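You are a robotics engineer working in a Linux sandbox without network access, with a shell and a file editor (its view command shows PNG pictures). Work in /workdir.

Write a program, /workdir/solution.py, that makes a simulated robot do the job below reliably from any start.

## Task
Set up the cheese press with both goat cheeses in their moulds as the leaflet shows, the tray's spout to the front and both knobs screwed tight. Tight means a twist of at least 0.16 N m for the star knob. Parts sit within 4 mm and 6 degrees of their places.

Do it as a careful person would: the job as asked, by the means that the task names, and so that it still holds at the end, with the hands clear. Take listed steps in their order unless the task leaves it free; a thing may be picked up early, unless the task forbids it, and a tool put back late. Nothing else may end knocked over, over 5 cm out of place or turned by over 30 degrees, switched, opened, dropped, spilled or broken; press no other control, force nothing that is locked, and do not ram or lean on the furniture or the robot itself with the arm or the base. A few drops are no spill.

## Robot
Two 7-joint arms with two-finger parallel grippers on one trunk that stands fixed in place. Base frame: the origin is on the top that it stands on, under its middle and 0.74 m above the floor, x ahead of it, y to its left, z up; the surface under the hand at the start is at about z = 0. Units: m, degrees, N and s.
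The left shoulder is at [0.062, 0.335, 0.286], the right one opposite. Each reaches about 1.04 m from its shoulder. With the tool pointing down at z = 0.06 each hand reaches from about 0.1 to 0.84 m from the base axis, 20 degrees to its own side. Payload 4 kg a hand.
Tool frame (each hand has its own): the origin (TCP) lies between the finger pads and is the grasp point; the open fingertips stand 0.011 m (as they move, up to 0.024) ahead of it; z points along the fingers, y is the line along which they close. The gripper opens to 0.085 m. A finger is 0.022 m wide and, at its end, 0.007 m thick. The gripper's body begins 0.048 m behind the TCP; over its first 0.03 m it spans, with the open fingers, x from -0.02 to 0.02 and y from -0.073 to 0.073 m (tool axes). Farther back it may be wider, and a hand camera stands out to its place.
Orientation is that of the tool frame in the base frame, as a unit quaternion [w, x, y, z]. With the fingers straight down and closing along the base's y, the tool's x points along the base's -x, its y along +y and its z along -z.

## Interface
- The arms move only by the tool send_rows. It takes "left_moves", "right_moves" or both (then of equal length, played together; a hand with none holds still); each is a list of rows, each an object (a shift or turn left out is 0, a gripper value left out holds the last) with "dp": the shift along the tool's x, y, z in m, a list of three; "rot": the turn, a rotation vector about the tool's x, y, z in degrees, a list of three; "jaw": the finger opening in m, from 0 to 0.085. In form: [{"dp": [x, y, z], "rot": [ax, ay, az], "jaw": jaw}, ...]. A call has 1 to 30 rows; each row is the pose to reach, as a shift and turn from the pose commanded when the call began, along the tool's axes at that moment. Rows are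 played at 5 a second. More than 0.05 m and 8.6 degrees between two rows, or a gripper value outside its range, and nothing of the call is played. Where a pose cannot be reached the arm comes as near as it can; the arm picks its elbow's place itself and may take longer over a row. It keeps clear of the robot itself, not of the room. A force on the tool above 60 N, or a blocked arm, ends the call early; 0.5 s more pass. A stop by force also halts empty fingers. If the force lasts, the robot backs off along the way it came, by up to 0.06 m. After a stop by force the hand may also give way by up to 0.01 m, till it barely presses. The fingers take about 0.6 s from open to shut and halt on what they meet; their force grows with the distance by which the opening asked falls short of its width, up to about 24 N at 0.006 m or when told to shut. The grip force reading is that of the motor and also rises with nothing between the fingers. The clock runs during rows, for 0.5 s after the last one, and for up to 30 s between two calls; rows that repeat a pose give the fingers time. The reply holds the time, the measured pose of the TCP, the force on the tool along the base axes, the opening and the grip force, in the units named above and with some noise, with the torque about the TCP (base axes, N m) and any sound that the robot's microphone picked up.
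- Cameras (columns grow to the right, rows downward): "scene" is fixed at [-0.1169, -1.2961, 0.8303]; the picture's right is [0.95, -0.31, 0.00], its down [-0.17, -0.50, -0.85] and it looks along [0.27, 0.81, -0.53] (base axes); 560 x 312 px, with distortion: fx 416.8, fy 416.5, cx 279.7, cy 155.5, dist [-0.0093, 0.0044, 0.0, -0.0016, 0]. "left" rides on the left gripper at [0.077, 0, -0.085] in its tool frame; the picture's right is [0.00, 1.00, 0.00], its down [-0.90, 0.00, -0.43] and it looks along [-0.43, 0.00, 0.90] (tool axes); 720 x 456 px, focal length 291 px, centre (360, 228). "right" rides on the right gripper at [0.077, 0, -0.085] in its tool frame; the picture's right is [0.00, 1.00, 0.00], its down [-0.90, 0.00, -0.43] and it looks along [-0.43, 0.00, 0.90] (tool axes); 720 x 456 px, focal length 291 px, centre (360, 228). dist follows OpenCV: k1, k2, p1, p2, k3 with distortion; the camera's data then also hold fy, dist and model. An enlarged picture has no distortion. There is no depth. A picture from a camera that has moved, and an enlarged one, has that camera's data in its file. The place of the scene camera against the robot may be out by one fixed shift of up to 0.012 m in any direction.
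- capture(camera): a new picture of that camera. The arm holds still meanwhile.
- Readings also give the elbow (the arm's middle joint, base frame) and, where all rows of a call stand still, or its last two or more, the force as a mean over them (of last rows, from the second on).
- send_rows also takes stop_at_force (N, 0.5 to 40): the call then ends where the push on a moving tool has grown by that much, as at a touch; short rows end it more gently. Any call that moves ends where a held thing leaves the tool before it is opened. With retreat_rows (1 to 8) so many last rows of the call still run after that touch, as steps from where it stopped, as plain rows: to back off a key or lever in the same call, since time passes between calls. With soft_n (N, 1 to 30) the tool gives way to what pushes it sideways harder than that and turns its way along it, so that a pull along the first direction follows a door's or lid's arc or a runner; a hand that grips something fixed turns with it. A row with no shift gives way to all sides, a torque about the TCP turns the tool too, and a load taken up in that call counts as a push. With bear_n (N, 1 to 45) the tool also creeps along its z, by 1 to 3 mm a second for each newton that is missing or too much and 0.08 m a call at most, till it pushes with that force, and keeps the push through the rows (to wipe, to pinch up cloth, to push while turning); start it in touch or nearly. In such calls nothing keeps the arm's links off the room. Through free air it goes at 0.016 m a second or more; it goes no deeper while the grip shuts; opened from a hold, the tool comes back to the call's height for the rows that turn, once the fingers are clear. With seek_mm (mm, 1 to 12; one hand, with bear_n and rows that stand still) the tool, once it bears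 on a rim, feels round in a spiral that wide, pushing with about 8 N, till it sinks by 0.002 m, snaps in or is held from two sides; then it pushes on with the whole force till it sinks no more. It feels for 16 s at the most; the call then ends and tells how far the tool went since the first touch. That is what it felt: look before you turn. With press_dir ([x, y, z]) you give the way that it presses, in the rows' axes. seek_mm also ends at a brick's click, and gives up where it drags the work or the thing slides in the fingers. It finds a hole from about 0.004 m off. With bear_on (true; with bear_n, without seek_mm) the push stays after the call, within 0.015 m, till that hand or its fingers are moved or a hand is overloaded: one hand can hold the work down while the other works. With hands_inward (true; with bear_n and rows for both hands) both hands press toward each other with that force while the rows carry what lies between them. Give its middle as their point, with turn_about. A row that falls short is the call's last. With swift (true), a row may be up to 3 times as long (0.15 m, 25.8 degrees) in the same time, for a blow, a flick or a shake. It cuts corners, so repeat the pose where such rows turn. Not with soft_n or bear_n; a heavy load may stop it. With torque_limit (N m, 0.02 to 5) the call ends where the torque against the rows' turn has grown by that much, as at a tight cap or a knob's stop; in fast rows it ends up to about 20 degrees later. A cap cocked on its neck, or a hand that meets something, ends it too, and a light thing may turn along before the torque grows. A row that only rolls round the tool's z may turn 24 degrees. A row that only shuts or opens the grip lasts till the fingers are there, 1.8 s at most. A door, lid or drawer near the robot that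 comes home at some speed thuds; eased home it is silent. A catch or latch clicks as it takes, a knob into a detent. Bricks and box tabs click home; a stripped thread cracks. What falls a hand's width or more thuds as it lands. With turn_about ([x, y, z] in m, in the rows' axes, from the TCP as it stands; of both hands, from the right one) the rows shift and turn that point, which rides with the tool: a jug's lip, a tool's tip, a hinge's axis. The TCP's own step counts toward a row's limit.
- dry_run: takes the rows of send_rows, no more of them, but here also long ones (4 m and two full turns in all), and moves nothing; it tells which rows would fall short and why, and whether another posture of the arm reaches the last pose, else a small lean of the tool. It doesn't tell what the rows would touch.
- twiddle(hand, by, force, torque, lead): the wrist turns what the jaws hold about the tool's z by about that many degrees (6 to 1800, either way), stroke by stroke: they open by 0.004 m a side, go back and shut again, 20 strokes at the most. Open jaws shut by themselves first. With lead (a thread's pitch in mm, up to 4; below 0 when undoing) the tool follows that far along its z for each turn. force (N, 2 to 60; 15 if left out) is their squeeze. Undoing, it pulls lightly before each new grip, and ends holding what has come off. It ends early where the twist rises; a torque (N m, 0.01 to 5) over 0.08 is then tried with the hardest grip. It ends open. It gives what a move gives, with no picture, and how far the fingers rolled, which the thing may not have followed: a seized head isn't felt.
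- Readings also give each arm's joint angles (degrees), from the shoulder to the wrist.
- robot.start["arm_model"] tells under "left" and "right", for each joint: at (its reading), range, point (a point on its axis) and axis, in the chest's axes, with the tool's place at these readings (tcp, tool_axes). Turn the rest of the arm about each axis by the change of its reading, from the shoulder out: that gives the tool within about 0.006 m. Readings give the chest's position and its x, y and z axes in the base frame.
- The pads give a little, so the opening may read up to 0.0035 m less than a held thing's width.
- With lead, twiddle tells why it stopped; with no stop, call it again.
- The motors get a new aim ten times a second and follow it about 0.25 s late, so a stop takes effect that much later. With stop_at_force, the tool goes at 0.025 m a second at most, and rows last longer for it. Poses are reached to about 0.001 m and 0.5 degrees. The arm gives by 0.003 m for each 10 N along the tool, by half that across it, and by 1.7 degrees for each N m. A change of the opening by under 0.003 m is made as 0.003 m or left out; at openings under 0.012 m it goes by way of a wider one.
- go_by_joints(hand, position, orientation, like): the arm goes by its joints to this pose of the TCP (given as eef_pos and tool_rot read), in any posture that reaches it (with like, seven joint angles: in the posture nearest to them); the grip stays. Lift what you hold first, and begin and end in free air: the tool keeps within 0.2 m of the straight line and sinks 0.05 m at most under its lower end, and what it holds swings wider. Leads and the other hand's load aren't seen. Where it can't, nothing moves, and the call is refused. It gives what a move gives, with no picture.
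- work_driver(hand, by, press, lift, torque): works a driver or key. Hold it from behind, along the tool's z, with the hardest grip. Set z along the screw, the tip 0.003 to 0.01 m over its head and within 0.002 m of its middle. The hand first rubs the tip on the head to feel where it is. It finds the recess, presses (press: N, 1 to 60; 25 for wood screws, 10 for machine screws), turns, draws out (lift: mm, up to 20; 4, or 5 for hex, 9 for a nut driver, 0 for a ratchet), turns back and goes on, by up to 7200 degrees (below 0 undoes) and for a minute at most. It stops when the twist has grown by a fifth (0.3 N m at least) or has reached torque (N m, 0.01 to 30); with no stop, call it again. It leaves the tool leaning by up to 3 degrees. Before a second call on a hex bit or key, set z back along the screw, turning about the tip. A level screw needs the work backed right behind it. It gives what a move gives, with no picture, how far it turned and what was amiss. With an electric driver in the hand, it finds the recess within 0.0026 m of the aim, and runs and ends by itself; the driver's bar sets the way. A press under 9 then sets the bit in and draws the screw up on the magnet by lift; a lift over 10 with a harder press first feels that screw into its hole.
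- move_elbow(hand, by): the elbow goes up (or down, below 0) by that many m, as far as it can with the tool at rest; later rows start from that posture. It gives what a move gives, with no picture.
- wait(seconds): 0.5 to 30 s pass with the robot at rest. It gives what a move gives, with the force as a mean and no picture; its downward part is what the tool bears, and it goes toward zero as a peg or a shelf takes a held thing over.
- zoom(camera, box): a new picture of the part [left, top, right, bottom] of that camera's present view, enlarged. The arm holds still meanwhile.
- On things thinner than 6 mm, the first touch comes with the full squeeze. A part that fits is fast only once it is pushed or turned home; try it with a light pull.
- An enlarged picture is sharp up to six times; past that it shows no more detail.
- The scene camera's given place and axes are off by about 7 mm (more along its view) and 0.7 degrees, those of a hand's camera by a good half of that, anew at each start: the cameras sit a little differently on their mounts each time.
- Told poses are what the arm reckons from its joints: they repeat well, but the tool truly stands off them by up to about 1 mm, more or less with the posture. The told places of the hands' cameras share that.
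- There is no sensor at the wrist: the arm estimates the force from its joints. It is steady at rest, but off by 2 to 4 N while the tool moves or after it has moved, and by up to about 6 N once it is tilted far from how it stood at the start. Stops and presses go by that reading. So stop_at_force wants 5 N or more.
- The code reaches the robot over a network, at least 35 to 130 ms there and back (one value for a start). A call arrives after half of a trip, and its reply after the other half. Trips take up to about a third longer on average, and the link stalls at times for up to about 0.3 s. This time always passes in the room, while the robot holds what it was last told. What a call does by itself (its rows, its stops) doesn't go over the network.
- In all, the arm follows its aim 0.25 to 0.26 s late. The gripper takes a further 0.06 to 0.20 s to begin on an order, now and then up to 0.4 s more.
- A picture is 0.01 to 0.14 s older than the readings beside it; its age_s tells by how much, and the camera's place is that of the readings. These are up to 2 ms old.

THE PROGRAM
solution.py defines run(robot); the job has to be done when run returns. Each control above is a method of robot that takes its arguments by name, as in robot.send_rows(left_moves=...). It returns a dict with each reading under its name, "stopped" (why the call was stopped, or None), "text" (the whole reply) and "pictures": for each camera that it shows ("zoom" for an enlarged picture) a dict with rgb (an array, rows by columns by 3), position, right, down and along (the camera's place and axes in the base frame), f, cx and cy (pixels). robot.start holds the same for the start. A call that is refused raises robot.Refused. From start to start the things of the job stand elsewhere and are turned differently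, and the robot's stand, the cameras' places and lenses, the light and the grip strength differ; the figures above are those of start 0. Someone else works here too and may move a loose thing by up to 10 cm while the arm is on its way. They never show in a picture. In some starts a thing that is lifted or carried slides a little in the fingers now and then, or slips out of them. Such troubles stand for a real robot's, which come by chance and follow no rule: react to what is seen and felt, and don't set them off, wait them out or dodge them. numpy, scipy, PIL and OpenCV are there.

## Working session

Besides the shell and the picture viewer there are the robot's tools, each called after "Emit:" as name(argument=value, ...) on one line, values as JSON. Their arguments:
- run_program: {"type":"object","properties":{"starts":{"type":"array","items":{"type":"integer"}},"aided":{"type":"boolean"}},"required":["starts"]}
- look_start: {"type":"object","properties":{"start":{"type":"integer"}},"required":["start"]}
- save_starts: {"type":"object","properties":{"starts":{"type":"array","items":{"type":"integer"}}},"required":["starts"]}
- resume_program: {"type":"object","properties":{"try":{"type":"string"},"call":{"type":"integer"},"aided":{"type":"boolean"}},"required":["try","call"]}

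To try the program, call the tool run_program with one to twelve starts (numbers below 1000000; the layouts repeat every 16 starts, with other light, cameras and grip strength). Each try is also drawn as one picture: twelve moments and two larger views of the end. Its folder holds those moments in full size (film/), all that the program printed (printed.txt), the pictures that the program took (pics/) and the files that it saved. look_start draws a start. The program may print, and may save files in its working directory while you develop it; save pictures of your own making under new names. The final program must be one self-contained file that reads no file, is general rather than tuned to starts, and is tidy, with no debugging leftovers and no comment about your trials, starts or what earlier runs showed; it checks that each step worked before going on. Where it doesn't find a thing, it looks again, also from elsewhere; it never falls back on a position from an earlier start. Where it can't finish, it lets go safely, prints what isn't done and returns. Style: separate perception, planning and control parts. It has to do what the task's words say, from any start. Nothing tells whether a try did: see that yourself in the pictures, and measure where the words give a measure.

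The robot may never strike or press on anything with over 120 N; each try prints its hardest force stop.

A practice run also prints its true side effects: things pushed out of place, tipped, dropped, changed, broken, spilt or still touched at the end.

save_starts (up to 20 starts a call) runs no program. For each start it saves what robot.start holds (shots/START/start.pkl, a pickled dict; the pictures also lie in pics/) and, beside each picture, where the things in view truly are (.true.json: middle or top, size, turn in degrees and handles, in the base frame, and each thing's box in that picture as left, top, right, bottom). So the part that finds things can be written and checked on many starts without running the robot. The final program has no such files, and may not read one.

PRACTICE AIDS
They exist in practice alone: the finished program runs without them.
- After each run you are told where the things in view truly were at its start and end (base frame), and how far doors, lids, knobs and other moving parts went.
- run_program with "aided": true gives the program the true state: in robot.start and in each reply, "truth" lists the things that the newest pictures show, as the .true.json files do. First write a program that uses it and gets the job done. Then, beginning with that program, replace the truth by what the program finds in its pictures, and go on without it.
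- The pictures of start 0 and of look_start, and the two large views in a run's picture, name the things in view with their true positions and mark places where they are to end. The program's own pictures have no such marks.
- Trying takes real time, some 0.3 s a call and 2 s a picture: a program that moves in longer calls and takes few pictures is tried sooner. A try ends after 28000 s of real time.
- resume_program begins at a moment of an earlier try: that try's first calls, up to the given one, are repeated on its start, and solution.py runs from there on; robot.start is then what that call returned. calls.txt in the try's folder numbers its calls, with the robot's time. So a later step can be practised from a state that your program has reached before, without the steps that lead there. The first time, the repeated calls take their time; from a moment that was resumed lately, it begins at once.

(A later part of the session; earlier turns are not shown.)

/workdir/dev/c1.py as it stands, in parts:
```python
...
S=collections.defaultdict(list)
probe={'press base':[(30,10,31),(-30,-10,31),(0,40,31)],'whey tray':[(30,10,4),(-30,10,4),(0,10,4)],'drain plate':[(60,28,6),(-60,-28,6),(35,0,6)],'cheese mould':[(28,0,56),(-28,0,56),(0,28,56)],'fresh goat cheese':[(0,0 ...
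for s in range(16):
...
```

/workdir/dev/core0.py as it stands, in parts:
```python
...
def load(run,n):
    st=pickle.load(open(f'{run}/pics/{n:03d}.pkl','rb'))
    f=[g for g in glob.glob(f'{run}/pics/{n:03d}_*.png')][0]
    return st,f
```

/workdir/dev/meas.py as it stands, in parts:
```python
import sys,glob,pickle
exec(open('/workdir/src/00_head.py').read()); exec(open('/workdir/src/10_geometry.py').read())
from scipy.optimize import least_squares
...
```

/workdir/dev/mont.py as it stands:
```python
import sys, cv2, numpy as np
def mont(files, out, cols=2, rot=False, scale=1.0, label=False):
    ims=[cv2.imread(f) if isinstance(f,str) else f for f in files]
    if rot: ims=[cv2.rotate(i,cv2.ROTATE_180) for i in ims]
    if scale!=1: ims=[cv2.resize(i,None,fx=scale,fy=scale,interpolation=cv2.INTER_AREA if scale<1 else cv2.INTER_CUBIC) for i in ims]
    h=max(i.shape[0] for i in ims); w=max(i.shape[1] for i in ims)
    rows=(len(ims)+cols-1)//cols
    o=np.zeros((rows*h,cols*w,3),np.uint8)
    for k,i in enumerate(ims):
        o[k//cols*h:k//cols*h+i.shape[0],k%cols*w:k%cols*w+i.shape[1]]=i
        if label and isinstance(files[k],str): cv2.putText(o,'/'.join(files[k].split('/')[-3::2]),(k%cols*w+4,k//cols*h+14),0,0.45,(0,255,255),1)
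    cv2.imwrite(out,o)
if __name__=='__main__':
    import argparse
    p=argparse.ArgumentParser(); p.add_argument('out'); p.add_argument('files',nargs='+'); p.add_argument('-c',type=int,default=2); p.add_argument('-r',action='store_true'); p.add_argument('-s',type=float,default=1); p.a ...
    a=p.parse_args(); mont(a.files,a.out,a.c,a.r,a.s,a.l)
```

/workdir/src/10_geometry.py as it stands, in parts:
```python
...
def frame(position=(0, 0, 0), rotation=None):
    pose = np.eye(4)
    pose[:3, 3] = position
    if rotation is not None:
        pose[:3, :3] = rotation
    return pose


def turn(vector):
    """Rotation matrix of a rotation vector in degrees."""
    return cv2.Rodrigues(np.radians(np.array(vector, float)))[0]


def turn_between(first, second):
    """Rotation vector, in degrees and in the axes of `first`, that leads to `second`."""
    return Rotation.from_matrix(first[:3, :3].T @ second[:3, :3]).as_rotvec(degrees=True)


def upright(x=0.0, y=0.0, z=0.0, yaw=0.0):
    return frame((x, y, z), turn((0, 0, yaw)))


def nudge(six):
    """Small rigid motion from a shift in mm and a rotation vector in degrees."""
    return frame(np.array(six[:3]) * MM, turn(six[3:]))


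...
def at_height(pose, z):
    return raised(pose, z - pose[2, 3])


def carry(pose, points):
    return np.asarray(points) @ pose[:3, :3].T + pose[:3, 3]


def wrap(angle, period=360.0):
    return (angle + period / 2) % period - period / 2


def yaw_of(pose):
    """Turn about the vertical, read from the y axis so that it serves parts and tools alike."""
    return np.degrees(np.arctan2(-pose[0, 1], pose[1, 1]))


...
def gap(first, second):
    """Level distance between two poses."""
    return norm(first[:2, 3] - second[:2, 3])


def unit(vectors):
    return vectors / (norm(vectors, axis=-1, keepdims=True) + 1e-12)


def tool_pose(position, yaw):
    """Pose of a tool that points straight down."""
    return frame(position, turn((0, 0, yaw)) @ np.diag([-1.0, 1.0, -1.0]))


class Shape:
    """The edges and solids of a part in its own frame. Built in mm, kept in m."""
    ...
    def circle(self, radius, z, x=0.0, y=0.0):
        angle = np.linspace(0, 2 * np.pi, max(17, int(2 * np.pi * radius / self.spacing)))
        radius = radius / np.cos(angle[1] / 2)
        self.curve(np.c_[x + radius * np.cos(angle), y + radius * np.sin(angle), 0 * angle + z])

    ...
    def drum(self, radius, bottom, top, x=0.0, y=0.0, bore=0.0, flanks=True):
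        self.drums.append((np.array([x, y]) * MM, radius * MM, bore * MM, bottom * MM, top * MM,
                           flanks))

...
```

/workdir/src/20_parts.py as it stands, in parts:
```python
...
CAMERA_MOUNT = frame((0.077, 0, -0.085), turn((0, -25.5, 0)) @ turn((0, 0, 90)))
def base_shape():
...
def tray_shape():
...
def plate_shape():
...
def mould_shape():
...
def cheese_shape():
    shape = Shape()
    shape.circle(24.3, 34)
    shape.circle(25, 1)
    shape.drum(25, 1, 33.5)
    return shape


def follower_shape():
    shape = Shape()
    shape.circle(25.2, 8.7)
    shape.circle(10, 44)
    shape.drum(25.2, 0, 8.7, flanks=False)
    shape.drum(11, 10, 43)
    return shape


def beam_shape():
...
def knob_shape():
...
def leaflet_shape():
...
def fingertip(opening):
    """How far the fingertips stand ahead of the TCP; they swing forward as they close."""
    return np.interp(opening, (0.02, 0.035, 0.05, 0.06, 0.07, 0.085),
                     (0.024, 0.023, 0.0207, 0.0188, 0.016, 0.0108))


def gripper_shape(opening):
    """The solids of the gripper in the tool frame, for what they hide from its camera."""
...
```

View /workdir/dev/a.png

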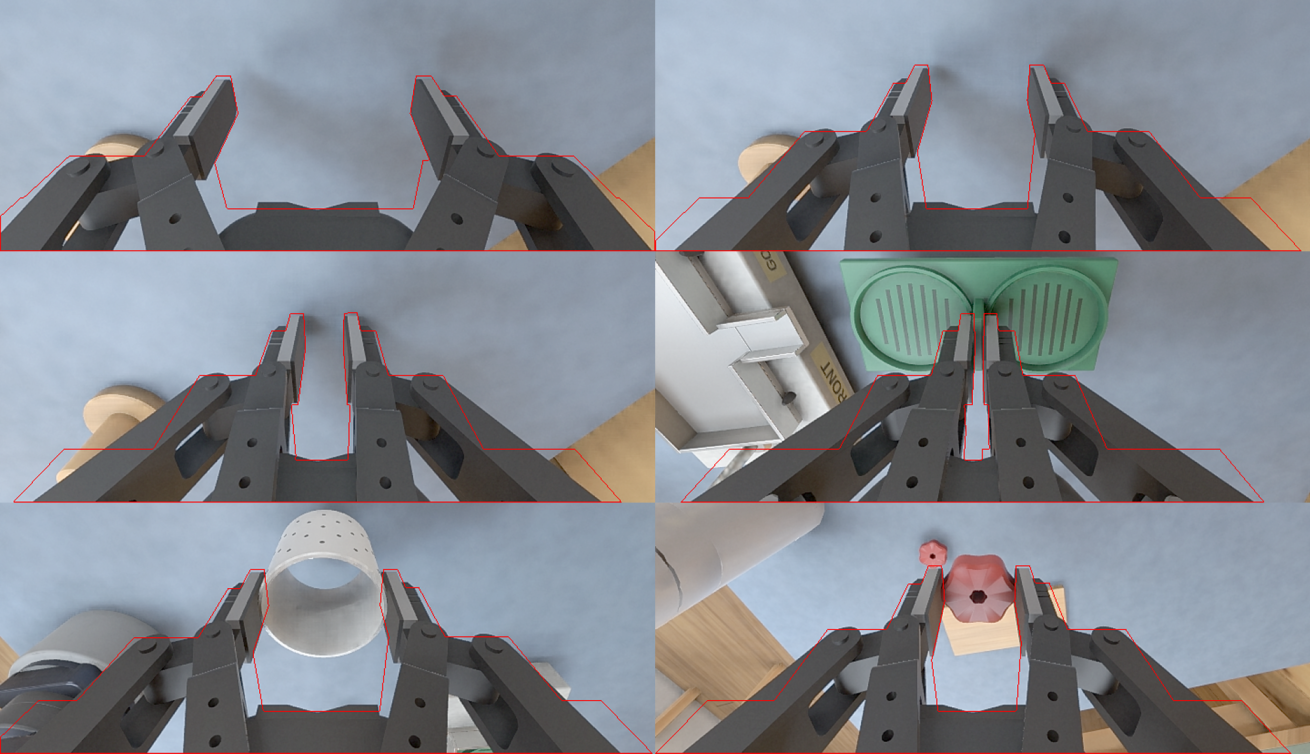

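```bash
cd /workdir; cat >> src/20_parts.py <<'E'


def hand_balls(opening):
    """Balls (x, y, z, radius) in the tool frame that fill out the hand, for keeping it clear."""
    inner, tip = opening / 2 / MM, fingertip(opening) / MM
    balls = [(0, 0, -88, 40), (0, 0, -140, 46), (0, 0, -200, 48), (0, 0, -260, 50),
             (79, 0, -90, 24), (60, 0, -125, 28), (-52, 0, -175, 32)]
    for side in (-1, 1):
        balls += [(x, side * (inner + 4), tip - 4, 4) for x in (-7, 0, 7)]
        balls += [(0, side * (inner + 8), tip - 22, 8), (0, side * (inner + 10), tip - 42, 12),
                  (0, side * (inner + 20), tip - 58, 14), (0, side * (42 + inner / 3), -78, 18)]
    return np.array(balls) * MM


def robot_shape(shoulders):
    """The mast and the columns that the arms stand on."""
    shape = Shape()
    shape.drum(55, 0, 60, flanks=False)
    shape.drum(30, 0, 800, flanks=False)
    for shoulder in shoulders:
        shape.drum(50, 0, 340, *shoulder[:2] / MM, flanks=False)
    return shape


# Colours as ranges of warmth, greenness and lightness, all in logs relative to the table.
TABLE = ((-0.25, 0.17), (-0.07, 0.07), (-0.8, 0.7))
GREY = ((0.15, 0.45), (-0.06, 0.05), (-0.6, 2.0))
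STEEL = ((-0.25, 0.65), (-0.1, 0.1), (-1.0, 2.0))
CREAM = ((0.36, 0.72), (0.035, 0.2), (-0.4, 2.0))
WOOD = ((0.64, 1.35), (-0.12, 0.18), (-0.9, 1.0))
RED = ((0.6, 3.0), (-1.5, -0.18), (-2.0, 1.0))
GREEN = ((-0.6, 0.35), (0.17, 1.2), (-1.6, 1.0))


@dataclass(frozen=True)
class Grip:
    """How a part is held. Lengths in mm."""
    width: float            # of the part between the pads
    opening: float          # of the jaws on the way in
    release: float          # of the jaws on the way out
    tips: float             # height of the fingertips over the part's underside
    yaws: tuple             # of the tool against the part; empty where any will do
    squeeze: float = 0.0    # opening asked for while holding
    setback: float = 0.0    # of the TCP from the part's middle, away from the camera


@dataclass(frozen=True, eq=False)
class Kind:
    name: str
    count: int
    shape: Shape
    height: float           # mm
    radius: float           # mm, of the circle round it
    period: float           # degrees after which it looks the same; 0 where it is round
    outline: tuple          # heights in mm of the edges that it is recognised by
    colour: tuple
    probes: list            # points in mm that show the colour
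    grip: Grip = None
    levels: tuple = (0,)    # heights in mm at which it may be found standing


def ring(radius, z, count=8):
    return [(radius * np.cos(a), radius * np.sin(a), z)
            for a in np.linspace(0, 2 * np.pi, count, endpoint=False)]


def patch(xs, ys, z):
    return [(x, y, z) for x, y in product(xs, ys)]


LEAFLET = Kind("leaflet", 1, leaflet_shape(), 265, 232, 360, (0,), GREY,
               [(x, -96 + z / 2, z) for x, z in product((-200, -100, 0, 100, 200), (10,))])
BASE = Kind("press base", 1, base_shape(), 151, 131, 180, (30.7,), GREY,
            patch((-100, -60, -20, 20, 60, 100), (-50, 25, 50), 30.7))
TRAY = Kind("tray", 1, tray_shape(), 17, 83, 360, (17, 12), STEEL,
            patch((-50, 0, 50), (-20, 20), 17), Grip(78, 85, 85, 4, (0, 180), setback=26))
PLATE = Kind("drain plate", 1, plate_shape(), 28, 78, 180, (6,), GREEN,
             patch((-62, -35, 0, 35, 62), (-28, 28), 6), Grip(4.5, 30, 20, 12, (90, 270)))
MOULD = Kind("mould", 2, mould_shape(), 56, 29, 0, (56,), GREY, ring(27.5, 56),
             Grip(58, 80, 70, 36, ()))
CHEESE = Kind("cheese", 2, cheese_shape(), 34, 25, 0, (34,), CREAM, ring(16, 34),
              Grip(50, 70, 58, 22, (), squeeze=47.6), levels=(10, 0))
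FOLLOWER = Kind("follower", 2, follower_shape(), 44, 25, 0, (8.7, 44), WOOD, ring(19, 8.7),
                Grip(22, 45, 34, 27, ()))
BEAM = Kind("beam", 1, beam_shape(), 18, 107, 180, (18,), WOOD,
            patch((-96, -65, -30, 0, 30, 65, 96), (-9, 9), 18), Grip(34, 56, 48, 4, (0, 180)))
KNOB = Kind("knob", 2, knob_shape(), 18, 19, 60, (16.1,), RED, ring(11, 16.1),
            Grip(37, 56, 48, 5, ()))
PARTS = (TRAY, PLATE, MOULD, CHEESE, FOLLOWER, BEAM, KNOB)


@dataclass(eq=False)
class Thing:
    kind: Kind
    pose: np.ndarray
    support: float = 0.0    # share of its edges that the picture bore out

    def hides(self, eye, points, margin):
        inverse = inv(self.pose)
        return self.kind.shape.hides(carry(inverse, eye), carry(inverse, points), margin)

    def distance(self, points):
        return self.kind.shape.distance(carry(inv(self.pose), points))

    def at(self, pose):
        return Thing(self.kind, pose, self.support)
E
cat > src/30_perception.py <<'E'

# ----------------------------------------------------------------------------
# Perception: pictures
# ----------------------------------------------------------------------------

def table_colour(rgb):
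    """Colour of the table top, the bluest large surface in a picture."""
    pixels = cv2.blur(rgb, (5, 5))[::3, ::3].reshape(-1, 3) + 2.0
    red, green, blue = np.log(pixels).T
    plain = (np.abs(green - (red + blue) / 2) < 0.12) & (green > np.percentile(green, 30))
    bluest = np.percentile((blue - red)[plain], 85)
    return np.median(pixels[plain & (np.abs(blue - red - bluest) < 0.08)], axis=0)


class Camera:
    """What is known of a hand's camera: its colour balance and how it sits on its mount."""

    def __init__(self, picture):
        self.white = table_colour(picture["rgb"])
        self.lens = {key: picture[key] for key in ("f", "cx", "cy")}
        self.size = picture["rgb"].shape[1::-1]
        self.correction = np.zeros(6)
        self.calibrated = False


class Sight:
    """The geometry of a camera at one pose of its hand."""

    def __init__(self, camera, tool, opening, lens=None):
        lens = lens or camera.lens
        self.camera = camera
        self.tool = tool
        self.gripper = gripper_shape(opening)
        self.focal = lens["f"]
        self.centre = np.array([lens["cx"], lens["cy"]]) - 0.5

    @property
    def pose(self):
        return self.tool @ CAMERA_MOUNT @ nudge(self.camera.correction)

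    @property
    def eye(self):
        return self.pose[:3, 3]

    def project(self, points, pose=None):
        local = carry(inv(self.pose if pose is None else pose), points)
        return local[..., :2] / np.maximum(local[..., 2:], 1e-3) * self.focal + self.centre

    def rays(self, pixels):
        flat = (pixels - self.centre) / self.focal
        return np.c_[flat, np.ones(len(flat))] @ self.pose[:3, :3].T

    def shows(self, points):
        """Which points are in the picture and clear of the gripper."""
        pixels = self.project(points)
        shown = ((pixels > 4) & (pixels < np.subtract(self.camera.size, 5))).all(1)
        inverse = inv(self.tool)
        margin = (1.0 if self.camera.calibrated else 5.0) * MM
        shown[shown] = ~self.gripper.hides(carry(inverse, self.eye),
                                           carry(inverse, points[shown]), margin)
        return shown


class View(Sight):
    """A picture of a hand's camera."""

    def __init__(self, camera, picture, position, opening):
        axes = np.transpose([picture["right"], picture["down"], picture["along"]])
        rotation = Rotation.from_matrix(axes).as_matrix() @ CAMERA_MOUNT[:3, :3].T
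        super().__init__(camera, frame(position, rotation), opening, picture)
        balanced = ((picture["rgb"] + 2.0) / camera.white).astype(np.float32)
        self.image = cv2.GaussianBlur(balanced, (0, 0), 0.8)

    @cached_property
    def tint(self):
        red, green, blue = np.moveaxis(np.log(self.image), 2, 0)
        return np.dstack([red - blue, green - (red + blue) / 2, (red + green + blue) / 3])

    @cached_property
    def slopes(self):
        return [cv2.Sobel(self.image, -1, *order) / 8 for order in ((1, 0), (0, 1))]

    @cached_property
    def grain(self):
        """The slope that noise alone gives, and that an edge has to stand out from."""
        return max(np.median(norm(self.slopes[0][::4, ::4], axis=2)), 0.005)

    @cached_property
    def open_part(self):
        """Mask of the picture without the gripper."""
        width, height = self.camera.size
        pixels = np.stack(np.meshgrid(np.arange(2, width, 4), np.arange(2, height, 4)), -1)
        shown = self.shows(self.eye + 0.4 * self.rays(pixels.reshape(-1, 2)))
        return cv2.resize(shown.reshape(pixels.shape[:2]).astype(np.uint8), (width, height))

    def mask(self, colour):
        low, high = np.transpose(colour)
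        return cv2.inRange(self.tint, low, high) // 255

    def table_points(self):
        """Points, on the table's plane, of the outlines of the large table-coloured areas."""
        mask = cv2.morphologyEx(self.mask(TABLE) & self.open_part, cv2.MORPH_OPEN, np.ones((7, 7)))
        outlines = cv2.findContours(mask, cv2.RETR_EXTERNAL, cv2.CHAIN_APPROX_SIMPLE)[0]
        pixels = [line[:, 0] for line in outlines if cv2.contourArea(line) > 6000]
        rays = unit(self.rays(np.vstack(pixels + [np.zeros((0, 2))])))
        rays = rays[rays[:, 2] < -0.35]
        return (self.eye - rays * self.eye[2] / rays[:, 2:])[:, :2]


def sample(image, pixels):
    """An image's values at an array of pixels with two leading axes."""
    return cv2.remap(image, pixels.astype(np.float32), None, cv2.INTER_LINEAR)
E
cat > src/35_scene.py <<'E'

# ----------------------------------------------------------------------------
# Perception: what stands where
# ----------------------------------------------------------------------------

class Table:
    """The outline of the table top as far as it has been seen, and how often each spot was."""

    def __init__(self, shoulders):
        spots = np.array(list(product(np.arange(-0.12, 0.9, 0.03), np.arange(-1.1, 1.1, 0.03))))
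        near = np.min([norm(spots - shoulder[:2], axis=1) for shoulder in shoulders], axis=0)
        self.spots = np.c_[spots, 0 * near][(near < 0.8) & (near > 0.08)]
        self.looks = np.zeros(len(self.spots))
        self.corners = np.zeros((0, 2))

    def absorb(self, view):
        points = np.vstack([self.corners, view.table_points()]).astype(np.float32)
        self.corners = cv2.approxPolyDP(cv2.convexHull(points), 0.003, True)[:, 0]
        self.looks += self.covered(view)

    def covered(self, sight):
        steep = norm(self.spots[:, :2] - sight.eye[:2], axis=1) < 1.25 * sight.eye[2]
        return steep & sight.shows(self.spots)

    def overhang(self, points, walls_only=False):
        """How far points lie beyond the outline. A wall may stand at any edge but the robot's."""
        along = unit(np.roll(self.corners, -1, axis=0) - self.corners)
        outward = np.c_[along[:, 1], -along[:, 0]]
        beyond = points[:, :2] @ outward.T - (self.corners * outward).sum(1)
        return beyond[:, outward[:, 0] > (-0.3 if walls_only else -2)].max(1)

    def interest(self):
        """How much there is to learn by looking at each spot."""
        beyond = self.overhang(self.spots)
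        past_edge = beyond > 0.02
        if (past_edge & (self.looks > 0)).any():
            known = self.spots[past_edge & (self.looks > 0)]
            past_edge &= norm(self.spots[:, None] - known, axis=2).min(1) < beyond + 0.02
        else:
            past_edge[:] = False
        return np.where(past_edge, 0.0, 0.2 ** self.looks)

    def forget(self):
        self.looks = np.minimum(self.looks, 1) * (self.overhang(self.spots) > 0.02)
E
cat > src/40_planning.py <<'E'

# ----------------------------------------------------------------------------
# Planning: reach and routes
# ----------------------------------------------------------------------------

MAX_TWIST = 160
SURVEY_HEIGHT = 0.36


class Reach:
    """Where an arm can go with its elbow up. Twist is 0 with the camera facing the shoulder."""

    def __init__(self, start, name):
        model = start["arm_model"][name]
        chest = frame(start["chest position"], np.transpose(start["chest axes"]))
        joints = carry(chest, model["point"])
        self.shoulder = np.r_[joints[0, :2], joints[1, 2]]
        self.upper = norm(joints[3] - joints[1])
        self.fore = norm(joints[5] - joints[3])
        self.hand = norm(carry(chest, model["tcp"]) - joints[5])
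        bends = np.cos(np.radians(model["range"][3]))
        self.longest, self.shortest = np.sqrt(
            self.upper ** 2 + self.fore ** 2 + 2 * self.upper * self.fore * bends)
        self.wrist_bend = model["range"][5][1]
        self.roll_sense = -np.sign(np.dot(model["axis"][6], model["tool_axes"][2]))

    def wrist(self, pose):
        return carry(pose, (0, 0, -self.hand)) - self.shoulder

    def azimuth(self, pose):
        x, y, _ = self.wrist(pose)
        return np.degrees(np.arctan2(y, x))

    def twist(self, pose, near=0.0):
        return near + wrap(yaw_of(pose) - self.azimuth(pose) - 180 - near)

    def station(self, azimuth, radius, z, twist=0.0):
        spot = carry(upright(*self.shoulder[:2], z, azimuth), (radius, 0, 0))
        return tool_pose(spot, azimuth + 180 + twist)

    def margin(self, pose):
        """About how far, in m, the pose lies inside the arm's range."""
        wrist = self.wrist(pose)
        span, level = norm(wrist), norm(wrist[:2])
        cosine = (span ** 2 + self.fore ** 2 - self.upper ** 2) / (2 * span * self.fore)
        rise = np.arctan2(wrist[2], level) - np.arccos(np.clip(cosine, -1, 1))
        forearm = np.r_[np.cos(rise) * wrist[:2] / level, np.sin(rise)]
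        bend = np.degrees(np.arccos(np.clip(forearm @ pose[:3, 2], -1, 1)))
        return min(span - self.shortest, self.longest - span, (self.wrist_bend - bend) * 2 * MM,
                   level - 0.13)

    def crossing(self, start, twist, goal, bow=0.0):
        """Poses from start to goal that pass round the shoulder and spare the wrist's end stop."""
        yaws = [self.azimuth(start) + twist, self.azimuth(goal) + self.twist(goal)]
        leans = [upright(yaw=-yaw - 180) @ pose for yaw, pose in zip(yaws, (start, goal))]
        radii = [norm(pose[:2, 3] - self.shoulder[:2]) for pose in (start, goal)]
        poses = []
        for share in np.linspace(0, 1, 13):
            spot = start[:3, 3] + share * (goal[:3, 3] - start[:3, 3])
            out = spot[:2] - self.shoulder[:2]
            bulge = np.sin(np.pi * share)
            least = min(np.interp(share, (0, 1), radii), 0.27)
            spot[:2] = self.shoulder[:2] + unit(out) * max(norm(out) + bow * bulge, least)
            yaw = np.interp(share, (0, 1), yaws) + 180
            poses.append(frame(spot, turn((0, 0, yaw)) @ blend(*leans, share)[:3, :3]))
        return poses


def stations(reach):
    """Poses, high over everything, to look for the parts from."""
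    poses = [reach.station(azimuth, radius, SURVEY_HEIGHT, twist) for azimuth, radius, twist
             in product(range(-90, 91, 18), (0.26, 0.38, 0.5), (-120, -60, 0, 60, 120))]
    return [pose for pose in poses if reach.margin(pose) > 0.01]


def arm_gap(reach, pose, other_reach, other_pose):
    """Level distance between two arms, each taken as the line from its shoulder to its hand."""
    lines = [np.linspace(arm.shoulder[:2], at[:2, 3], 12)
             for arm, at in ((reach, pose), (other_reach, other_pose))]
    return norm(lines[0][:, None] - lines[1], axis=2).min()
E
cat > src/50_control.py <<'E'

# ----------------------------------------------------------------------------
# Control
# ----------------------------------------------------------------------------

OPEN = 0.085
MAX_ROWS = 30


class Setback(Exception):
    """A step did not go as planned."""


def paced(leg, step, swing):
    """Poses along a leg, a row apart, with a gentle start and end."""
    lengths = [max(norm(b[:3, 3] - a[:3, 3]) / step, norm(turn_between(a, b)) / swing, 1e-6)
               for a, b in zip(leg, leg[1:])]
    marks = np.r_[0, np.cumsum(lengths)]
    count = int(np.ceil(marks[-1] + 1)) if marks[-1] > 0.4 else 1
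    speeds = np.ones(count)
    speeds[[0, -1]] = 0.5
    places = np.interp(np.cumsum(speeds) / speeds.sum() * marks[-1], marks, range(len(leg)))
    return [blend(leg[int(place)], leg[min(int(place) + 1, len(leg) - 1)], place % 1)
            for place in places]


class Rig:
    """The link to the robot, with its latest readings."""

    def __init__(self, robot):
        self.robot = robot
        self.readings = dict(robot.start)

    def call(self, control, **arguments):
        try:
            reply = getattr(self.robot, control)(**arguments)
        except self.robot.Refused as refusal:
            raise Setback(f"{control} was refused: {refusal}") from None
        self.readings.update(reply)
        return reply


class Arm:
    def __init__(self, rig, name):
        self.rig = rig
        self.name = name
        self.reach = Reach(rig.readings, name)
        self.camera = Camera(rig.readings["pictures"][name])

    def reading(self, name):
        return self.rig.readings[f"{self.name}_{name}"]

    @property
    def pose(self):
        w, x, y, z = self.reading("tool_rot")
        return frame(self.reading("eef_pos"), Rotation.from_quat((x, y, z, w)).as_matrix())

    @property
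    def opening(self):
        return min(max(self.reading("gripper_width"), 0.0), OPEN)

    @property
    def twist(self):
        return self.reach.twist(self.pose, self.reach.roll_sense * self.reading("joint angles")[6])

    def view(self, picture):
        return View(self.camera, picture, self.reading("eef_pos"), self.opening)

    def look(self, box=None):
        if box is None:
            return self.view(self.rig.call("capture", camera=self.name)["pictures"][self.name])
        return self.view(self.rig.call("zoom", camera=self.name, box=box)["pictures"]["zoom"])

    def rows(self, poses, jaw=None):
        here = self.pose
        rows = [{"dp": carry(inv(here), pose[:3, 3]).tolist(),
                 "rot": turn_between(here, pose).tolist()} for pose in poses]
        if jaw is not None:
            rows = [dict(row, jaw=float(jaw)) for row in rows]
        return {f"{self.name}_moves": rows}

    def can_follow(self, poses):
        picked = np.unique(np.linspace(0, len(poses) - 1, MAX_ROWS).round().astype(int))
        try:
            reply = self.rig.call("dry_run", **self.rows([poses[index] for index in picked]))
        except Setback:
            return False
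        return "fall short" not in reply["text"]

    def play(self, poses, jaw=None, **options):
        return self.rig.call("send_rows", **self.rows(poses, jaw), **options)

    def follow(self, legs, jaw=None, step=0.045, swing=8.0):
        """Moves along the legs of a route, and checks that it got there."""
        batches = [[]]
        for leg in legs:
            poses = paced(leg, step, swing)
            for part in np.array_split(poses, -(-len(poses) // (MAX_ROWS - 1))):
                if len(batches[-1]) + len(part) >= MAX_ROWS:
                    batches.append([])
                batches[-1].extend(part)
        batches[-1].append(batches[-1][-1])
        for poses in batches:
            reply = self.play(poses, jaw)
            if reply["stopped"]:
                raise Setback(f"the {self.name} arm was stopped: {reply['stopped']}")
            if (norm(self.pose[:3, 3] - poses[-1][:3, 3]) > 0.006
                    or norm(turn_between(self.pose, poses[-1])) > 3):
                raise Setback(f"the {self.name} arm fell short of a pose")

    def move(self, goal, jaw=None, **pace):
        self.follow([[self.pose, goal]], jaw, **pace)
E
python3 - <<'E'
s=open('/workdir/src/10_geometry.py').read()
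s=s.replace('''def upright(''','''def blend(first, second, share):
    return frame(first[:3, 3] + share * (second[:3, 3] - first[:3, 3]),
                 first[:3, :3] @ turn(share * turn_between(first, second)))


def upright(''')
open('/workdir/src/10_geometry.py','w').write(s)
E
cat > dev/rec.py <<'E'


# ---- development recorder ----
import pickle as _pickle, time as _time
class _Rec:
    def __init__(s, robot):
        s.robot = robot; s.start = robot.start; s.Refused = robot.Refused; s.n = 0; s.last = dict(robot.start); s.log = open('log.txt', 'w'); s.t0 = _time.time()
        _pickle.dump({k: v for k, v in robot.start.items()}, open('start.pkl', 'wb'))
    def __getattr__(s, name):
        def f(**kw):
            r = getattr(s.robot, name)(**kw); s.n += 1
            s.last.update(r)
            h = kw.get('hand') or kw.get('camera') or ('left' if 'left_moves' in kw else 'right')
            rows = kw.get(h + '_moves', [])
            extra = [l[:260] for l in r['text'].split('\n') if not l.startswith(('left_', 'right_', 'right joints', 'left joints', 'chest', 'clock', 'taken', 'truth'))]
            opts = {k: v for k, v in kw.items() if not k.endswith('_moves') and k not in ('hand', 'camera', 'box')}
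            line = f"{s.n} t={s.last['clock']} real={_time.time()-s.t0:.0f} {name} {h[0]} n={len(rows)} {opts or ''}"
            if h + '_eef_pos' in r:
                line += f" p={[round(1000*x,1) for x in r[h+'_eef_pos']]} F={r[h+'_ft_force']} T={r[h+'_ft_torque'][2]} w={r[h+'_gripper_width']} g={r[h+'_grasp_force']} j={[round(x) for x in r[h+'_joint angles']]}"
            print(line, *extra, file=s.log, flush=True)
            if r.get('pictures'):
                st = {k: v for k, v in s.last.items() if k not in ('pictures', 'text', 'arm_model')}
                st['pic'] = {k: v for k, v in list(r['pictures'].values())[0].items() if k != 'rgb'}; st['call'] = (name, kw); st['n'] = s.n
                _pickle.dump(st, open(f'pics/{s.n:04d}.pkl', 'wb'))
            return r
        return f
_run = run
def run(robot):
    global _REC
    _REC = _Rec(robot)
    _run(_REC)
def _dbg(*a):
    print('   #', *a, file=_REC.log, flush=True)
E
cat > dev/survey_job.py <<'E'

def run(robot):
    rig = Rig(robot)
    arms = [Arm(rig, n) for n in ("left", "right")]
    table = Table([a.reach.shoulder for a in arms])
    for a in arms:
        table.absorb(a.view(robot.start["pictures"][a.name]))
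    for look in range(3):
        interest = table.interest()
        options = []
        for a, b in (arms, arms[::-1]):
            for pose in stations(a.reach):
                if table.overhang(pose[None, :3, 3], True)[0] > -0.13 or norm(pose[:2, 3]) < 0.22 or arm_gap(a.reach, pose, b.reach, b.pose) < 0.28:
                    continue
                gain = interest[table.covered(Sight(a.camera, pose, OPEN))].sum()
                cost = max(gap(pose, a.pose) / 0.22, abs(a.reach.twist(pose) - a.twist) / 40)
                options.append((gain / (6 + cost), gain, a, pose))
        options.sort(key=lambda o: -o[0])
        for _, gain, a, pose in options[:8]:
            top = at_height(a.pose, SURVEY_HEIGHT)
            legs = [[a.pose, top], a.reach.crossing(top, a.twist, pose)]
            if a.can_follow(legs[0] + legs[1]):
                print(a.name, pose[:3, 3].round(2), round(a.reach.twist(pose)), round(gain), round(interest.sum()))
                try:
                    a.follow(legs)
                except Setback as e:
                    print(e)
                table.absorb(a.look())
                break
            print('no')
E
cat > build.sh <<'E'
#!/bin/sh
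# build.sh [extra files]: concatenates the sources into solution.py
cd /workdir
if [ "$1" = final ]; then cat src/*.py | grep -v '_dbg(' > solution.py; else cat src/*.py "$@" dev/rec.py > solution.py; fi
python3 -m py_compile solution.py && wc -l solution.py
E
chmod +x build.sh; ./build.sh dev/survey_job.py
cat > dev/t1.py <<'E'
import pickle,time
src=open('/workdir/solution.py').read().split('# ---- development')[0]; exec(src)
ims=[]
for s in range(16):
    st=pickle.load(open(f'shots/{s}/start.pkl','rb'))
    class R:
        start=st; Refused=KeyError
    rig=Rig(R); arms=[Arm(rig,n) for n in('left','right')]; table=Table([a.reach.shoulder for a in arms])
    for a in arms: table.absorb(a.view(st['pictures'][a.name]))
    t=time.time(); I=table.interest()
    print(s,[a.camera.white.round() for a in arms],[round(a.twist) for a in arms],[round(a.reach.margin(a.pose),3) for a in arms],len(stations(arms[0].reach)),round(time.time()-t,2))
    im=np.full((300,480,3),255,np.uint8); P=lambda p:(int(240-p[1]*220),int(250-p[0]*220))
    for p,i,l in zip(table.spots,I,table.looks): cv2.circle(im,P(p),2,(0,0,255) if i==1 else (200,200,200) if i==0 else (0,160,0),-1)
    cv2.polylines(im,[np.array([P(p) for p in table.corners])],True,(255,0,0),2); ims.append(im)
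import sys; sys.path.insert(0,'dev'); from mont import mont; mont(ims,'dev/a.png',4)
E
python3 dev/t1.py
```

```text
830 solution.py
0 [array([120., 138., 161.]), array([123., 142., 166.])] [-152, 175] [np.float64(0.044), np.float64(0.066)] 165 0.03
1 [array([116., 135., 157.]), array([127., 145., 172.])] [158, 128] [np.float64(0.071), np.float64(0.088)] 165 0.02
2 [array([107., 117., 129.]), array([118., 131., 149.])] [-174, 154] [np.float64(0.103), np.float64(0.09)] 165 0.01
3 [array([ 90., 103., 120.]), array([109., 117., 133.])] [-156, 175] [np.float64(0.072), np.float64(0.084)] 165 0.02
4 [array([113., 124., 143.]), array([124., 135., 151.])] [-155, 175] [np.float64(0.08), np.float64(0.066)] 165 0.02
5 [array([118., 147., 178.]), array([71., 81., 93.])] [-171, 159] [np.float64(0.076), np.float64(0.074)] 165 0.02
6 [array([122., 130., 143.]), array([103., 107., 116.])] [161, 131] [np.float64(0.07), np.float64(0.071)] 165 0.01
7 [array([116., 123., 137.]), array([133., 148., 168.])] [-147, 172] [np.float64(0.067), np.float64(0.08)] 165 0.02
8 [array([ 92., 115., 134.]), array([104., 131., 160.])] [145, 131] [np.float64(0.08), np.float64(0.086)] 165 0.01
9 [array([118., 135., 149.]), array([108., 122., 131.])] [-157, 155] [np.float64(0.073), np.float64(0.092)] 165 0.01
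10 [array([112., 122., 131.]), array([110., 121., 130.])] [-160, 168] [np.float64(0.069), np.float64(0.082)] 165 0.02
11 [array([112., 135., 157.]), array([105., 119., 135.])] [154, 133] [np.float64(0.099), np.float64(0.083)] 165 0.01
12 [array([ 92., 112., 134.]), array([103., 117., 133.])] [-154, 158] [np.float64(0.101), np.float64(0.068)] 165 0.01
13 [array([115., 125., 145.]), array([117., 131., 153.])] [-158, 173] [np.float64(0.069), np.float64(0.093)] 165 0.02
14 [array([121., 143., 167.]), array([139., 156., 172.])] [-152, 175] [np.float64(0.093), np.float64(0.089)] 165 0.01
15 [array([138., 150., 164.]), array([127., 138., 151.])] [-159, 156] [np.float64(0.07), np.float64(0.095)] 165 0.03
```

View /workdir/dev/a.png

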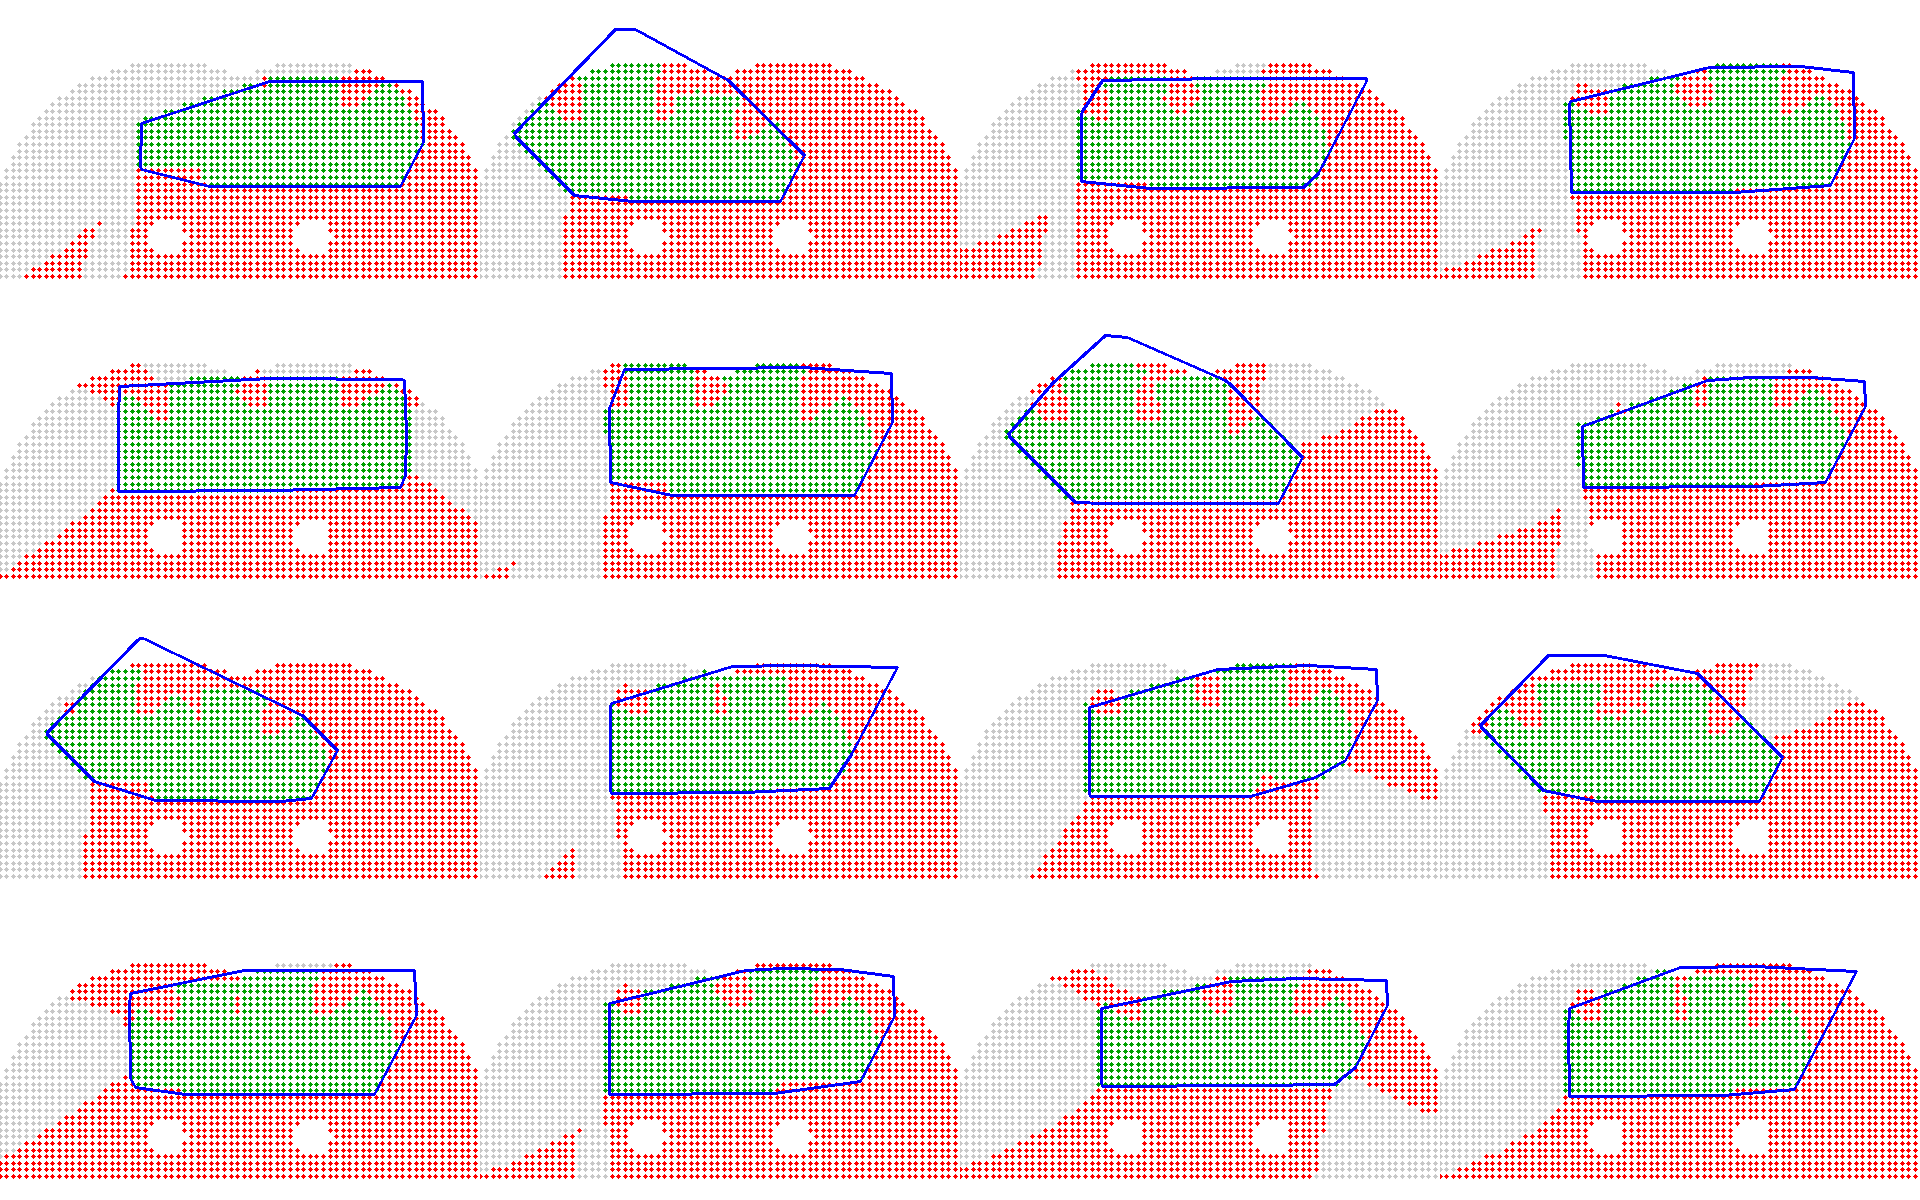

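```bash
cd /workdir; python3 - <<'E'
s=open('src/35_scene.py').read()
i=s.index('    def interest(self):')
s=s[:i]+'''    def interest(self):
        """How much there is to learn by looking at each spot."""
        beyond = np.maximum(self.overhang(self.spots, walls_only=True), 0)
        return 0.2 ** self.looks * np.exp(-beyond / 0.06) * (self.overhang(self.spots) < 0.35)
'''
open('src/35_scene.py','w').write(s)
E
./build.sh dev/survey_job.py
```

```text
821 solution.py
```

Emit:
run_program(starts=[0,1,4,8], aided=true)

```text
start 0: the program ran to its end; ended at 13 s after 9 calls; force stops 0; side effects: none; picture: runs/010_start0/film.png
truly, at the start (base frame, m): press base middle [0.321, -0.188, 0.076], turned 87.0 degrees; whey tray middle [0.406, 0.039, 0.009], turned -100.0 degrees; drain plate middle [0.495, -0.209, 0.014], turned -12.0 degrees; cheese mould middle [0.209, 0.083, 0.028], turned 110.0 degrees; fresh goat cheese middle [0.186, -0.569, 0.027], turned -97.0 degrees; wooden follower middle [0.384, -0.409, 0.022], turned 27.0 degrees; cheese mould middle [0.289, 0.177, 0.028], turned -61.0 degrees; fresh goat cheese middle [0.3, -0.602, 0.027], turned -97.0 degrees; wooden follower middle [0.506, -0.45, 0.022], turned 32.0 degrees; press beam middle [0.127, -0.19, 0.009], turned -144.0 degrees; star knob middle [0.286, -0.401, 0.009], turned 161.0 degrees; star knob middle [0.202, -0.454, 0.009], turned -115.0 degrees; leaflet middle [0.612, 0.147, 0.133], turned -87.0 degrees
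truly, at the end (base frame, m): press base middle [0.321, -0.188, 0.076], turned 87.0 degrees; whey tray middle [0.406, 0.039, 0.009], turned -100.0 degrees; drain plate middle [0.495, -0.209, 0.014], turned -12.0 degrees; cheese mould middle [0.209, 0.083, 0.028], turned 110.0 degrees; fresh goat cheese middle [0.186, -0.569, 0.027], turned -97.0 degrees; wooden follower middle [0.384, -0.409, 0.022], turned 27.0 degrees; cheese mould middle [0.289, 0.177, 0.028], turned -61.0 degrees; fresh goat cheese middle [0.3, -0.602, 0.027], turned -97.0 degrees; wooden follower middle [0.506, -0.45, 0.022], turned 32.0 degrees; press beam middle [0.127, -0.19, 0.009], turned -144.0 degrees; star knob middle [0.286, -0.401, 0.009], turned 161.0 degrees; star knob middle [0.202, -0.454, 0.009], turned -115.0 degrees; small cheese board middle [0.255, -0.597, 0.005], turned -97.0 degrees; leaflet middle [0.612, 0.147, 0.133], turned -87.0 degrees
right [ 0.21 -0.12  0.36] 120 302 696
right [ 0.27 -0.48  0.36] 60 228 541
left [0.31 0.25 0.36] -60 160 385

start 1: the program ran to its end; ended at 10 s after 9 calls; force stops 0; side effects: none; picture: runs/010_start1/film.png
truly, at the start (base frame, m): press base middle [0.361, 0.196, 0.076], turned -132.0 degrees; whey tray middle [0.586, 0.309, 0.009], turned 107.0 degrees; drain plate middle [0.456, 0.509, 0.014], turned -58.0 degrees; cheese mould middle [0.642, 0.538, 0.028], turned -128.0 degrees; fresh goat cheese middle [0.195, -0.101, 0.027], turned -70.0 degrees; wooden follower middle [0.083, 0.049, 0.022], turned -18.0 degrees; cheese mould middle [0.772, 0.365, 0.028], turned -124.0 degrees; fresh goat cheese middle [0.247, -0.181, 0.027], turned -136.0 degrees; wooden follower middle [0.509, 0.039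, 0.022], turned 178.0 degrees; press beam middle [0.253, 0.34, 0.009], turned -171.0 degrees; star knob middle [0.251, 0.01, 0.009], turned 140.0 degrees; star knob middle [0.165, 0.012, 0.009], turned 60.0 degrees; small cheese board middle [0.215, -0.149, 0.005], turned -136.0 degrees
truly, at the end (base frame, m): press base middle [0.361, 0.196, 0.076], turned -132.0 degrees; whey tray middle [0.586, 0.309, 0.009], turned 107.0 degrees; drain plate middle [0.456, 0.509, 0.014], turned -58.0 degrees; cheese mould middle [0.642, 0.538, 0.028], turned -128.0 degrees; fresh goat cheese middle [0.195, -0.101, 0.027], turned -70.0 degrees; wooden follower middle [0.083, 0.049, 0.022], turned -18.0 degrees; cheese mould middle [0.772, 0.365, 0.028], turned -124.0 degrees; fresh goat cheese middle [0.247, -0.181, 0.027], turned -136.0 degrees; wooden follower middle [0.509, 0.039, 0.022], turned 178.0 degrees; press beam middle [0.253, 0.34, 0.009], turned -171.0 degrees; star knob middle [0.251, 0.01, 0.009], turned 140.0 degrees; star knob middle [0.165, 0.012, 0.009], turned 60.0 degrees; small cheese board middle [0.215, -0.149, 0.005], turned -136.0 degrees
right [ 0.21 -0.12  0.36] 120 290 896
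left [0.06 0.59 0.36] 60 319 750
right [ 0.28 -0.02  0.36] 60 164 481

start 4: the program ran to its end; ended at 13 s after 9 calls; force stops 0; side effects: none; picture: runs/010_start4/film.png
truly, at the start (base frame, m): press base middle [0.502, -0.291, 0.076], turned 177.0 degrees; whey tray middle [0.444, 0.082, 0.009], turned -78.0 degrees; cheese mould middle [0.231, 0.261, 0.028], turned -150.0 degrees; fresh goat cheese middle [0.291, -0.489, 0.027], turned -149.0 degrees; wooden follower middle [0.442, -0.575, 0.022], turned 0.0 degrees; cheese mould middle [0.441, 0.255, 0.028], turned 75.0 degrees; fresh goat cheese middle [0.395, -0.485, 0.027], turned -90.0 degrees; wooden follower middle [0.414, -0.051, 0.022], turned 95.0 degrees; press beam middle [0.245, -0.108, 0.009], turned 103.0 degrees; star knob middle [0.413, -0.176, 0.009], turned -92.0 degrees; star knob middle [0.155, -0.321, 0.009], turned 62.0 degrees; leaflet middle [0.632, 0.174, 0.133], turned -90.0 degrees; small cheese board middle [0.35, -0.485, 0.005], turned -90.0 degrees
truly, at the end (base frame, m): press base middle [0.502, -0.291, 0.076], turned 177.0 degrees; whey tray middle [0.444, 0.082, 0.009], turned -78.0 degrees; cheese mould middle [0.231, 0.261, 0.028], turned -150.0 degrees; fresh goat cheese middle [0.291, -0.489, 0.027], turned -149.0 degrees; wooden follower middle [0.442, -0.575, 0.022], turned 0.0 degrees; cheese mould middle [0.441, 0.255, 0.028], turned 75.0 degrees; fresh goat cheese middle [0.395, -0.485, 0.027], turned -90.0 degrees; wooden follower middle [0.414, -0.051, 0.022], turned 95.0 degrees; press beam middle [0.245, -0.108, 0.009], turned 103.0 degrees; star knob middle [0.413, -0.176, 0.009], turned -92.0 degrees; star knob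 middle [0.155, -0.321, 0.009], turned 62.0 degrees; small cheese board middle [0.35, -0.485, 0.005], turned -90.0 degrees
right [ 0.21 -0.12  0.36] 120 267 730
right [ 0.27 -0.48  0.36] 60 203 616
left [0.31 0.41 0.36] -120 184 451

start 8: the program ran to its end; ended at 11 s after 9 calls; force stops 0; side effects: none; picture: runs/010_start8/film.png
truly, at the start (base frame, m): press base middle [0.386, 0.076, 0.076], turned -44.0 degrees; whey tray middle [0.579, 0.178, 0.009], turned -135.0 degrees; drain plate middle [0.426, 0.28, 0.014], turned -50.0 degrees; cheese mould middle [0.602, 0.447, 0.028], turned -126.0 degrees; fresh goat cheese middle [0.159, -0.198, 0.027], turned -121.0 degrees; wooden follower middle [0.444, -0.113, 0.022], turned -156.0 degrees; cheese mould middle [0.558, 0.307, 0.028], turned 51.0 degrees; fresh goat cheese middle [0.236, -0.244, 0.027], turned -121.0 degrees; wooden follower middle [-0.02, -0.152, 0.022], turned -153.0 degrees; press beam middle [0.167, 0.273, 0.009], turned 63.0 degrees; star knob middle [0.257, -0.054, 0.009], turned 111.0 degrees; star knob middle [0.213, 0.0, 0.009], turned 7.0 degrees; leaflet middle [0.736, 0.063, 0.133], turned -141.0 degrees; small cheese board middle [0.197, -0.221, 0.005], turned -121.0 degrees
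truly, at the end (base frame, m): press base middle [0.386, 0.076, 0.076], turned -44.0 degrees; whey tray middle [0.579, 0.178, 0.009], turned -135.0 degrees; drain plate middle [0.426, 0.28, 0.014], turned -50.0 degrees; cheese mould middle [0.602, 0.447, 0.028], turned -126.0 degrees; fresh goat cheese middle [0.159, -0.198, 0.027], turned -121.0 degrees; wooden follower middle [0.444, -0.113, 0.022], turned -156.0 degrees; cheese mould middle [0.558, 0.307, 0.028], turned 51.0 degrees; fresh goat cheese middle [0.236, -0.244, 0.027], turned -121.0 degrees; wooden follower middle [-0.02, -0.152, 0.022], turned -153.0 degrees; press beam middle [0.167, 0.273, 0.009], turned 63.0 degrees; star knob middle [0.257, -0.054, 0.009], turned 111.0 degrees; star knob middle [0.213, 0.0, 0.009], turned 7.0 degrees; small cheese board middle [0.197, -0.221, 0.005], turned -121.0 degrees
right [ 0.21 -0.12  0.36] 120 307 858
left [0.06 0.59 0.36] 60 273 740
right [ 0.32 -0.33  0.36] 120 161 527
```

```bash
cd /workdir; ls -la --time-style=full-iso runs/01*/log.txt runs/01*/start.pkl; cat runs/01*_start8/log.txt | cut -c1-250
```

```text
-rw-r--r-- 1 agent agent     659 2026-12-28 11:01:02.686319153 +0000 runs/010_start0/log.txt
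-rw-r--r-- 1 agent agent 2500572 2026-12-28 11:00:17.990317520 +0000 runs/010_start0/start.pkl
-rw-r--r-- 1 agent agent     648 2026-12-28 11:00:56.838318939 +0000 runs/010_start1/log.txt
-rw-r--r-- 1 agent agent 2500580 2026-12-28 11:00:18.002317520 +0000 runs/010_start1/start.pkl
-rw-r--r-- 1 agent agent     661 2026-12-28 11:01:05.702319263 +0000 runs/010_start4/log.txt
-rw-r--r-- 1 agent agent 2500577 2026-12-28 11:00:17.994317520 +0000 runs/010_start4/start.pkl
-rw-r--r-- 1 agent agent     654 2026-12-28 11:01:01.302319103 +0000 runs/010_start8/log.txt
-rw-r--r-- 1 agent agent 2500697 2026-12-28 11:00:17.990317520 +0000 runs/010_start8/start.pkl
1 t=0.0 real=2 dry_run r n=15  every row is in reach
2 t=3.1 real=12 send_rows r n=10  p=[212.6, -119.5, 359.4] F=[0.1, -1.6, 1.3] T=0.02 w=0.0853 g=0.1 j=[48, -7, -5, 103, -1, 84, 122]
3 t=3.1 real=14 capture r n=0 
4 t=3.1 real=16 dry_run l n=15  every row is in reach
5 t=7.4 real=29 send_rows l n=15  p=[59.7, 590.2, 360.0] F=[2.1, 0.1, -1.4] T=0.08 w=0.0853 g=0.0 j=[-34, -13, 45, 104, 9, 85, -73]
6 t=7.4 real=31 capture l n=0 
7 t=7.4 real=33 dry_run r n=15  every row is in reach
8 t=10.6 real=42 send_rows r n=10  p=[319.4, -330.5, 361.7] F=[0.3, -0.7, 0.8] T=-0.12 w=0.0853 g=0.1 j=[27, -8, 22, 104, 4, 84, 115]
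9 t=10.6 real=43 capture r n=0 
```

```bash
cd /workdir; python3 dev/mont.py dev/a.png $(ls runs/010_start{0,1,4,8}/pics/*.png | grep -v /000_) -c 3 -s 0.85 -l
```

```text
(no output)
```

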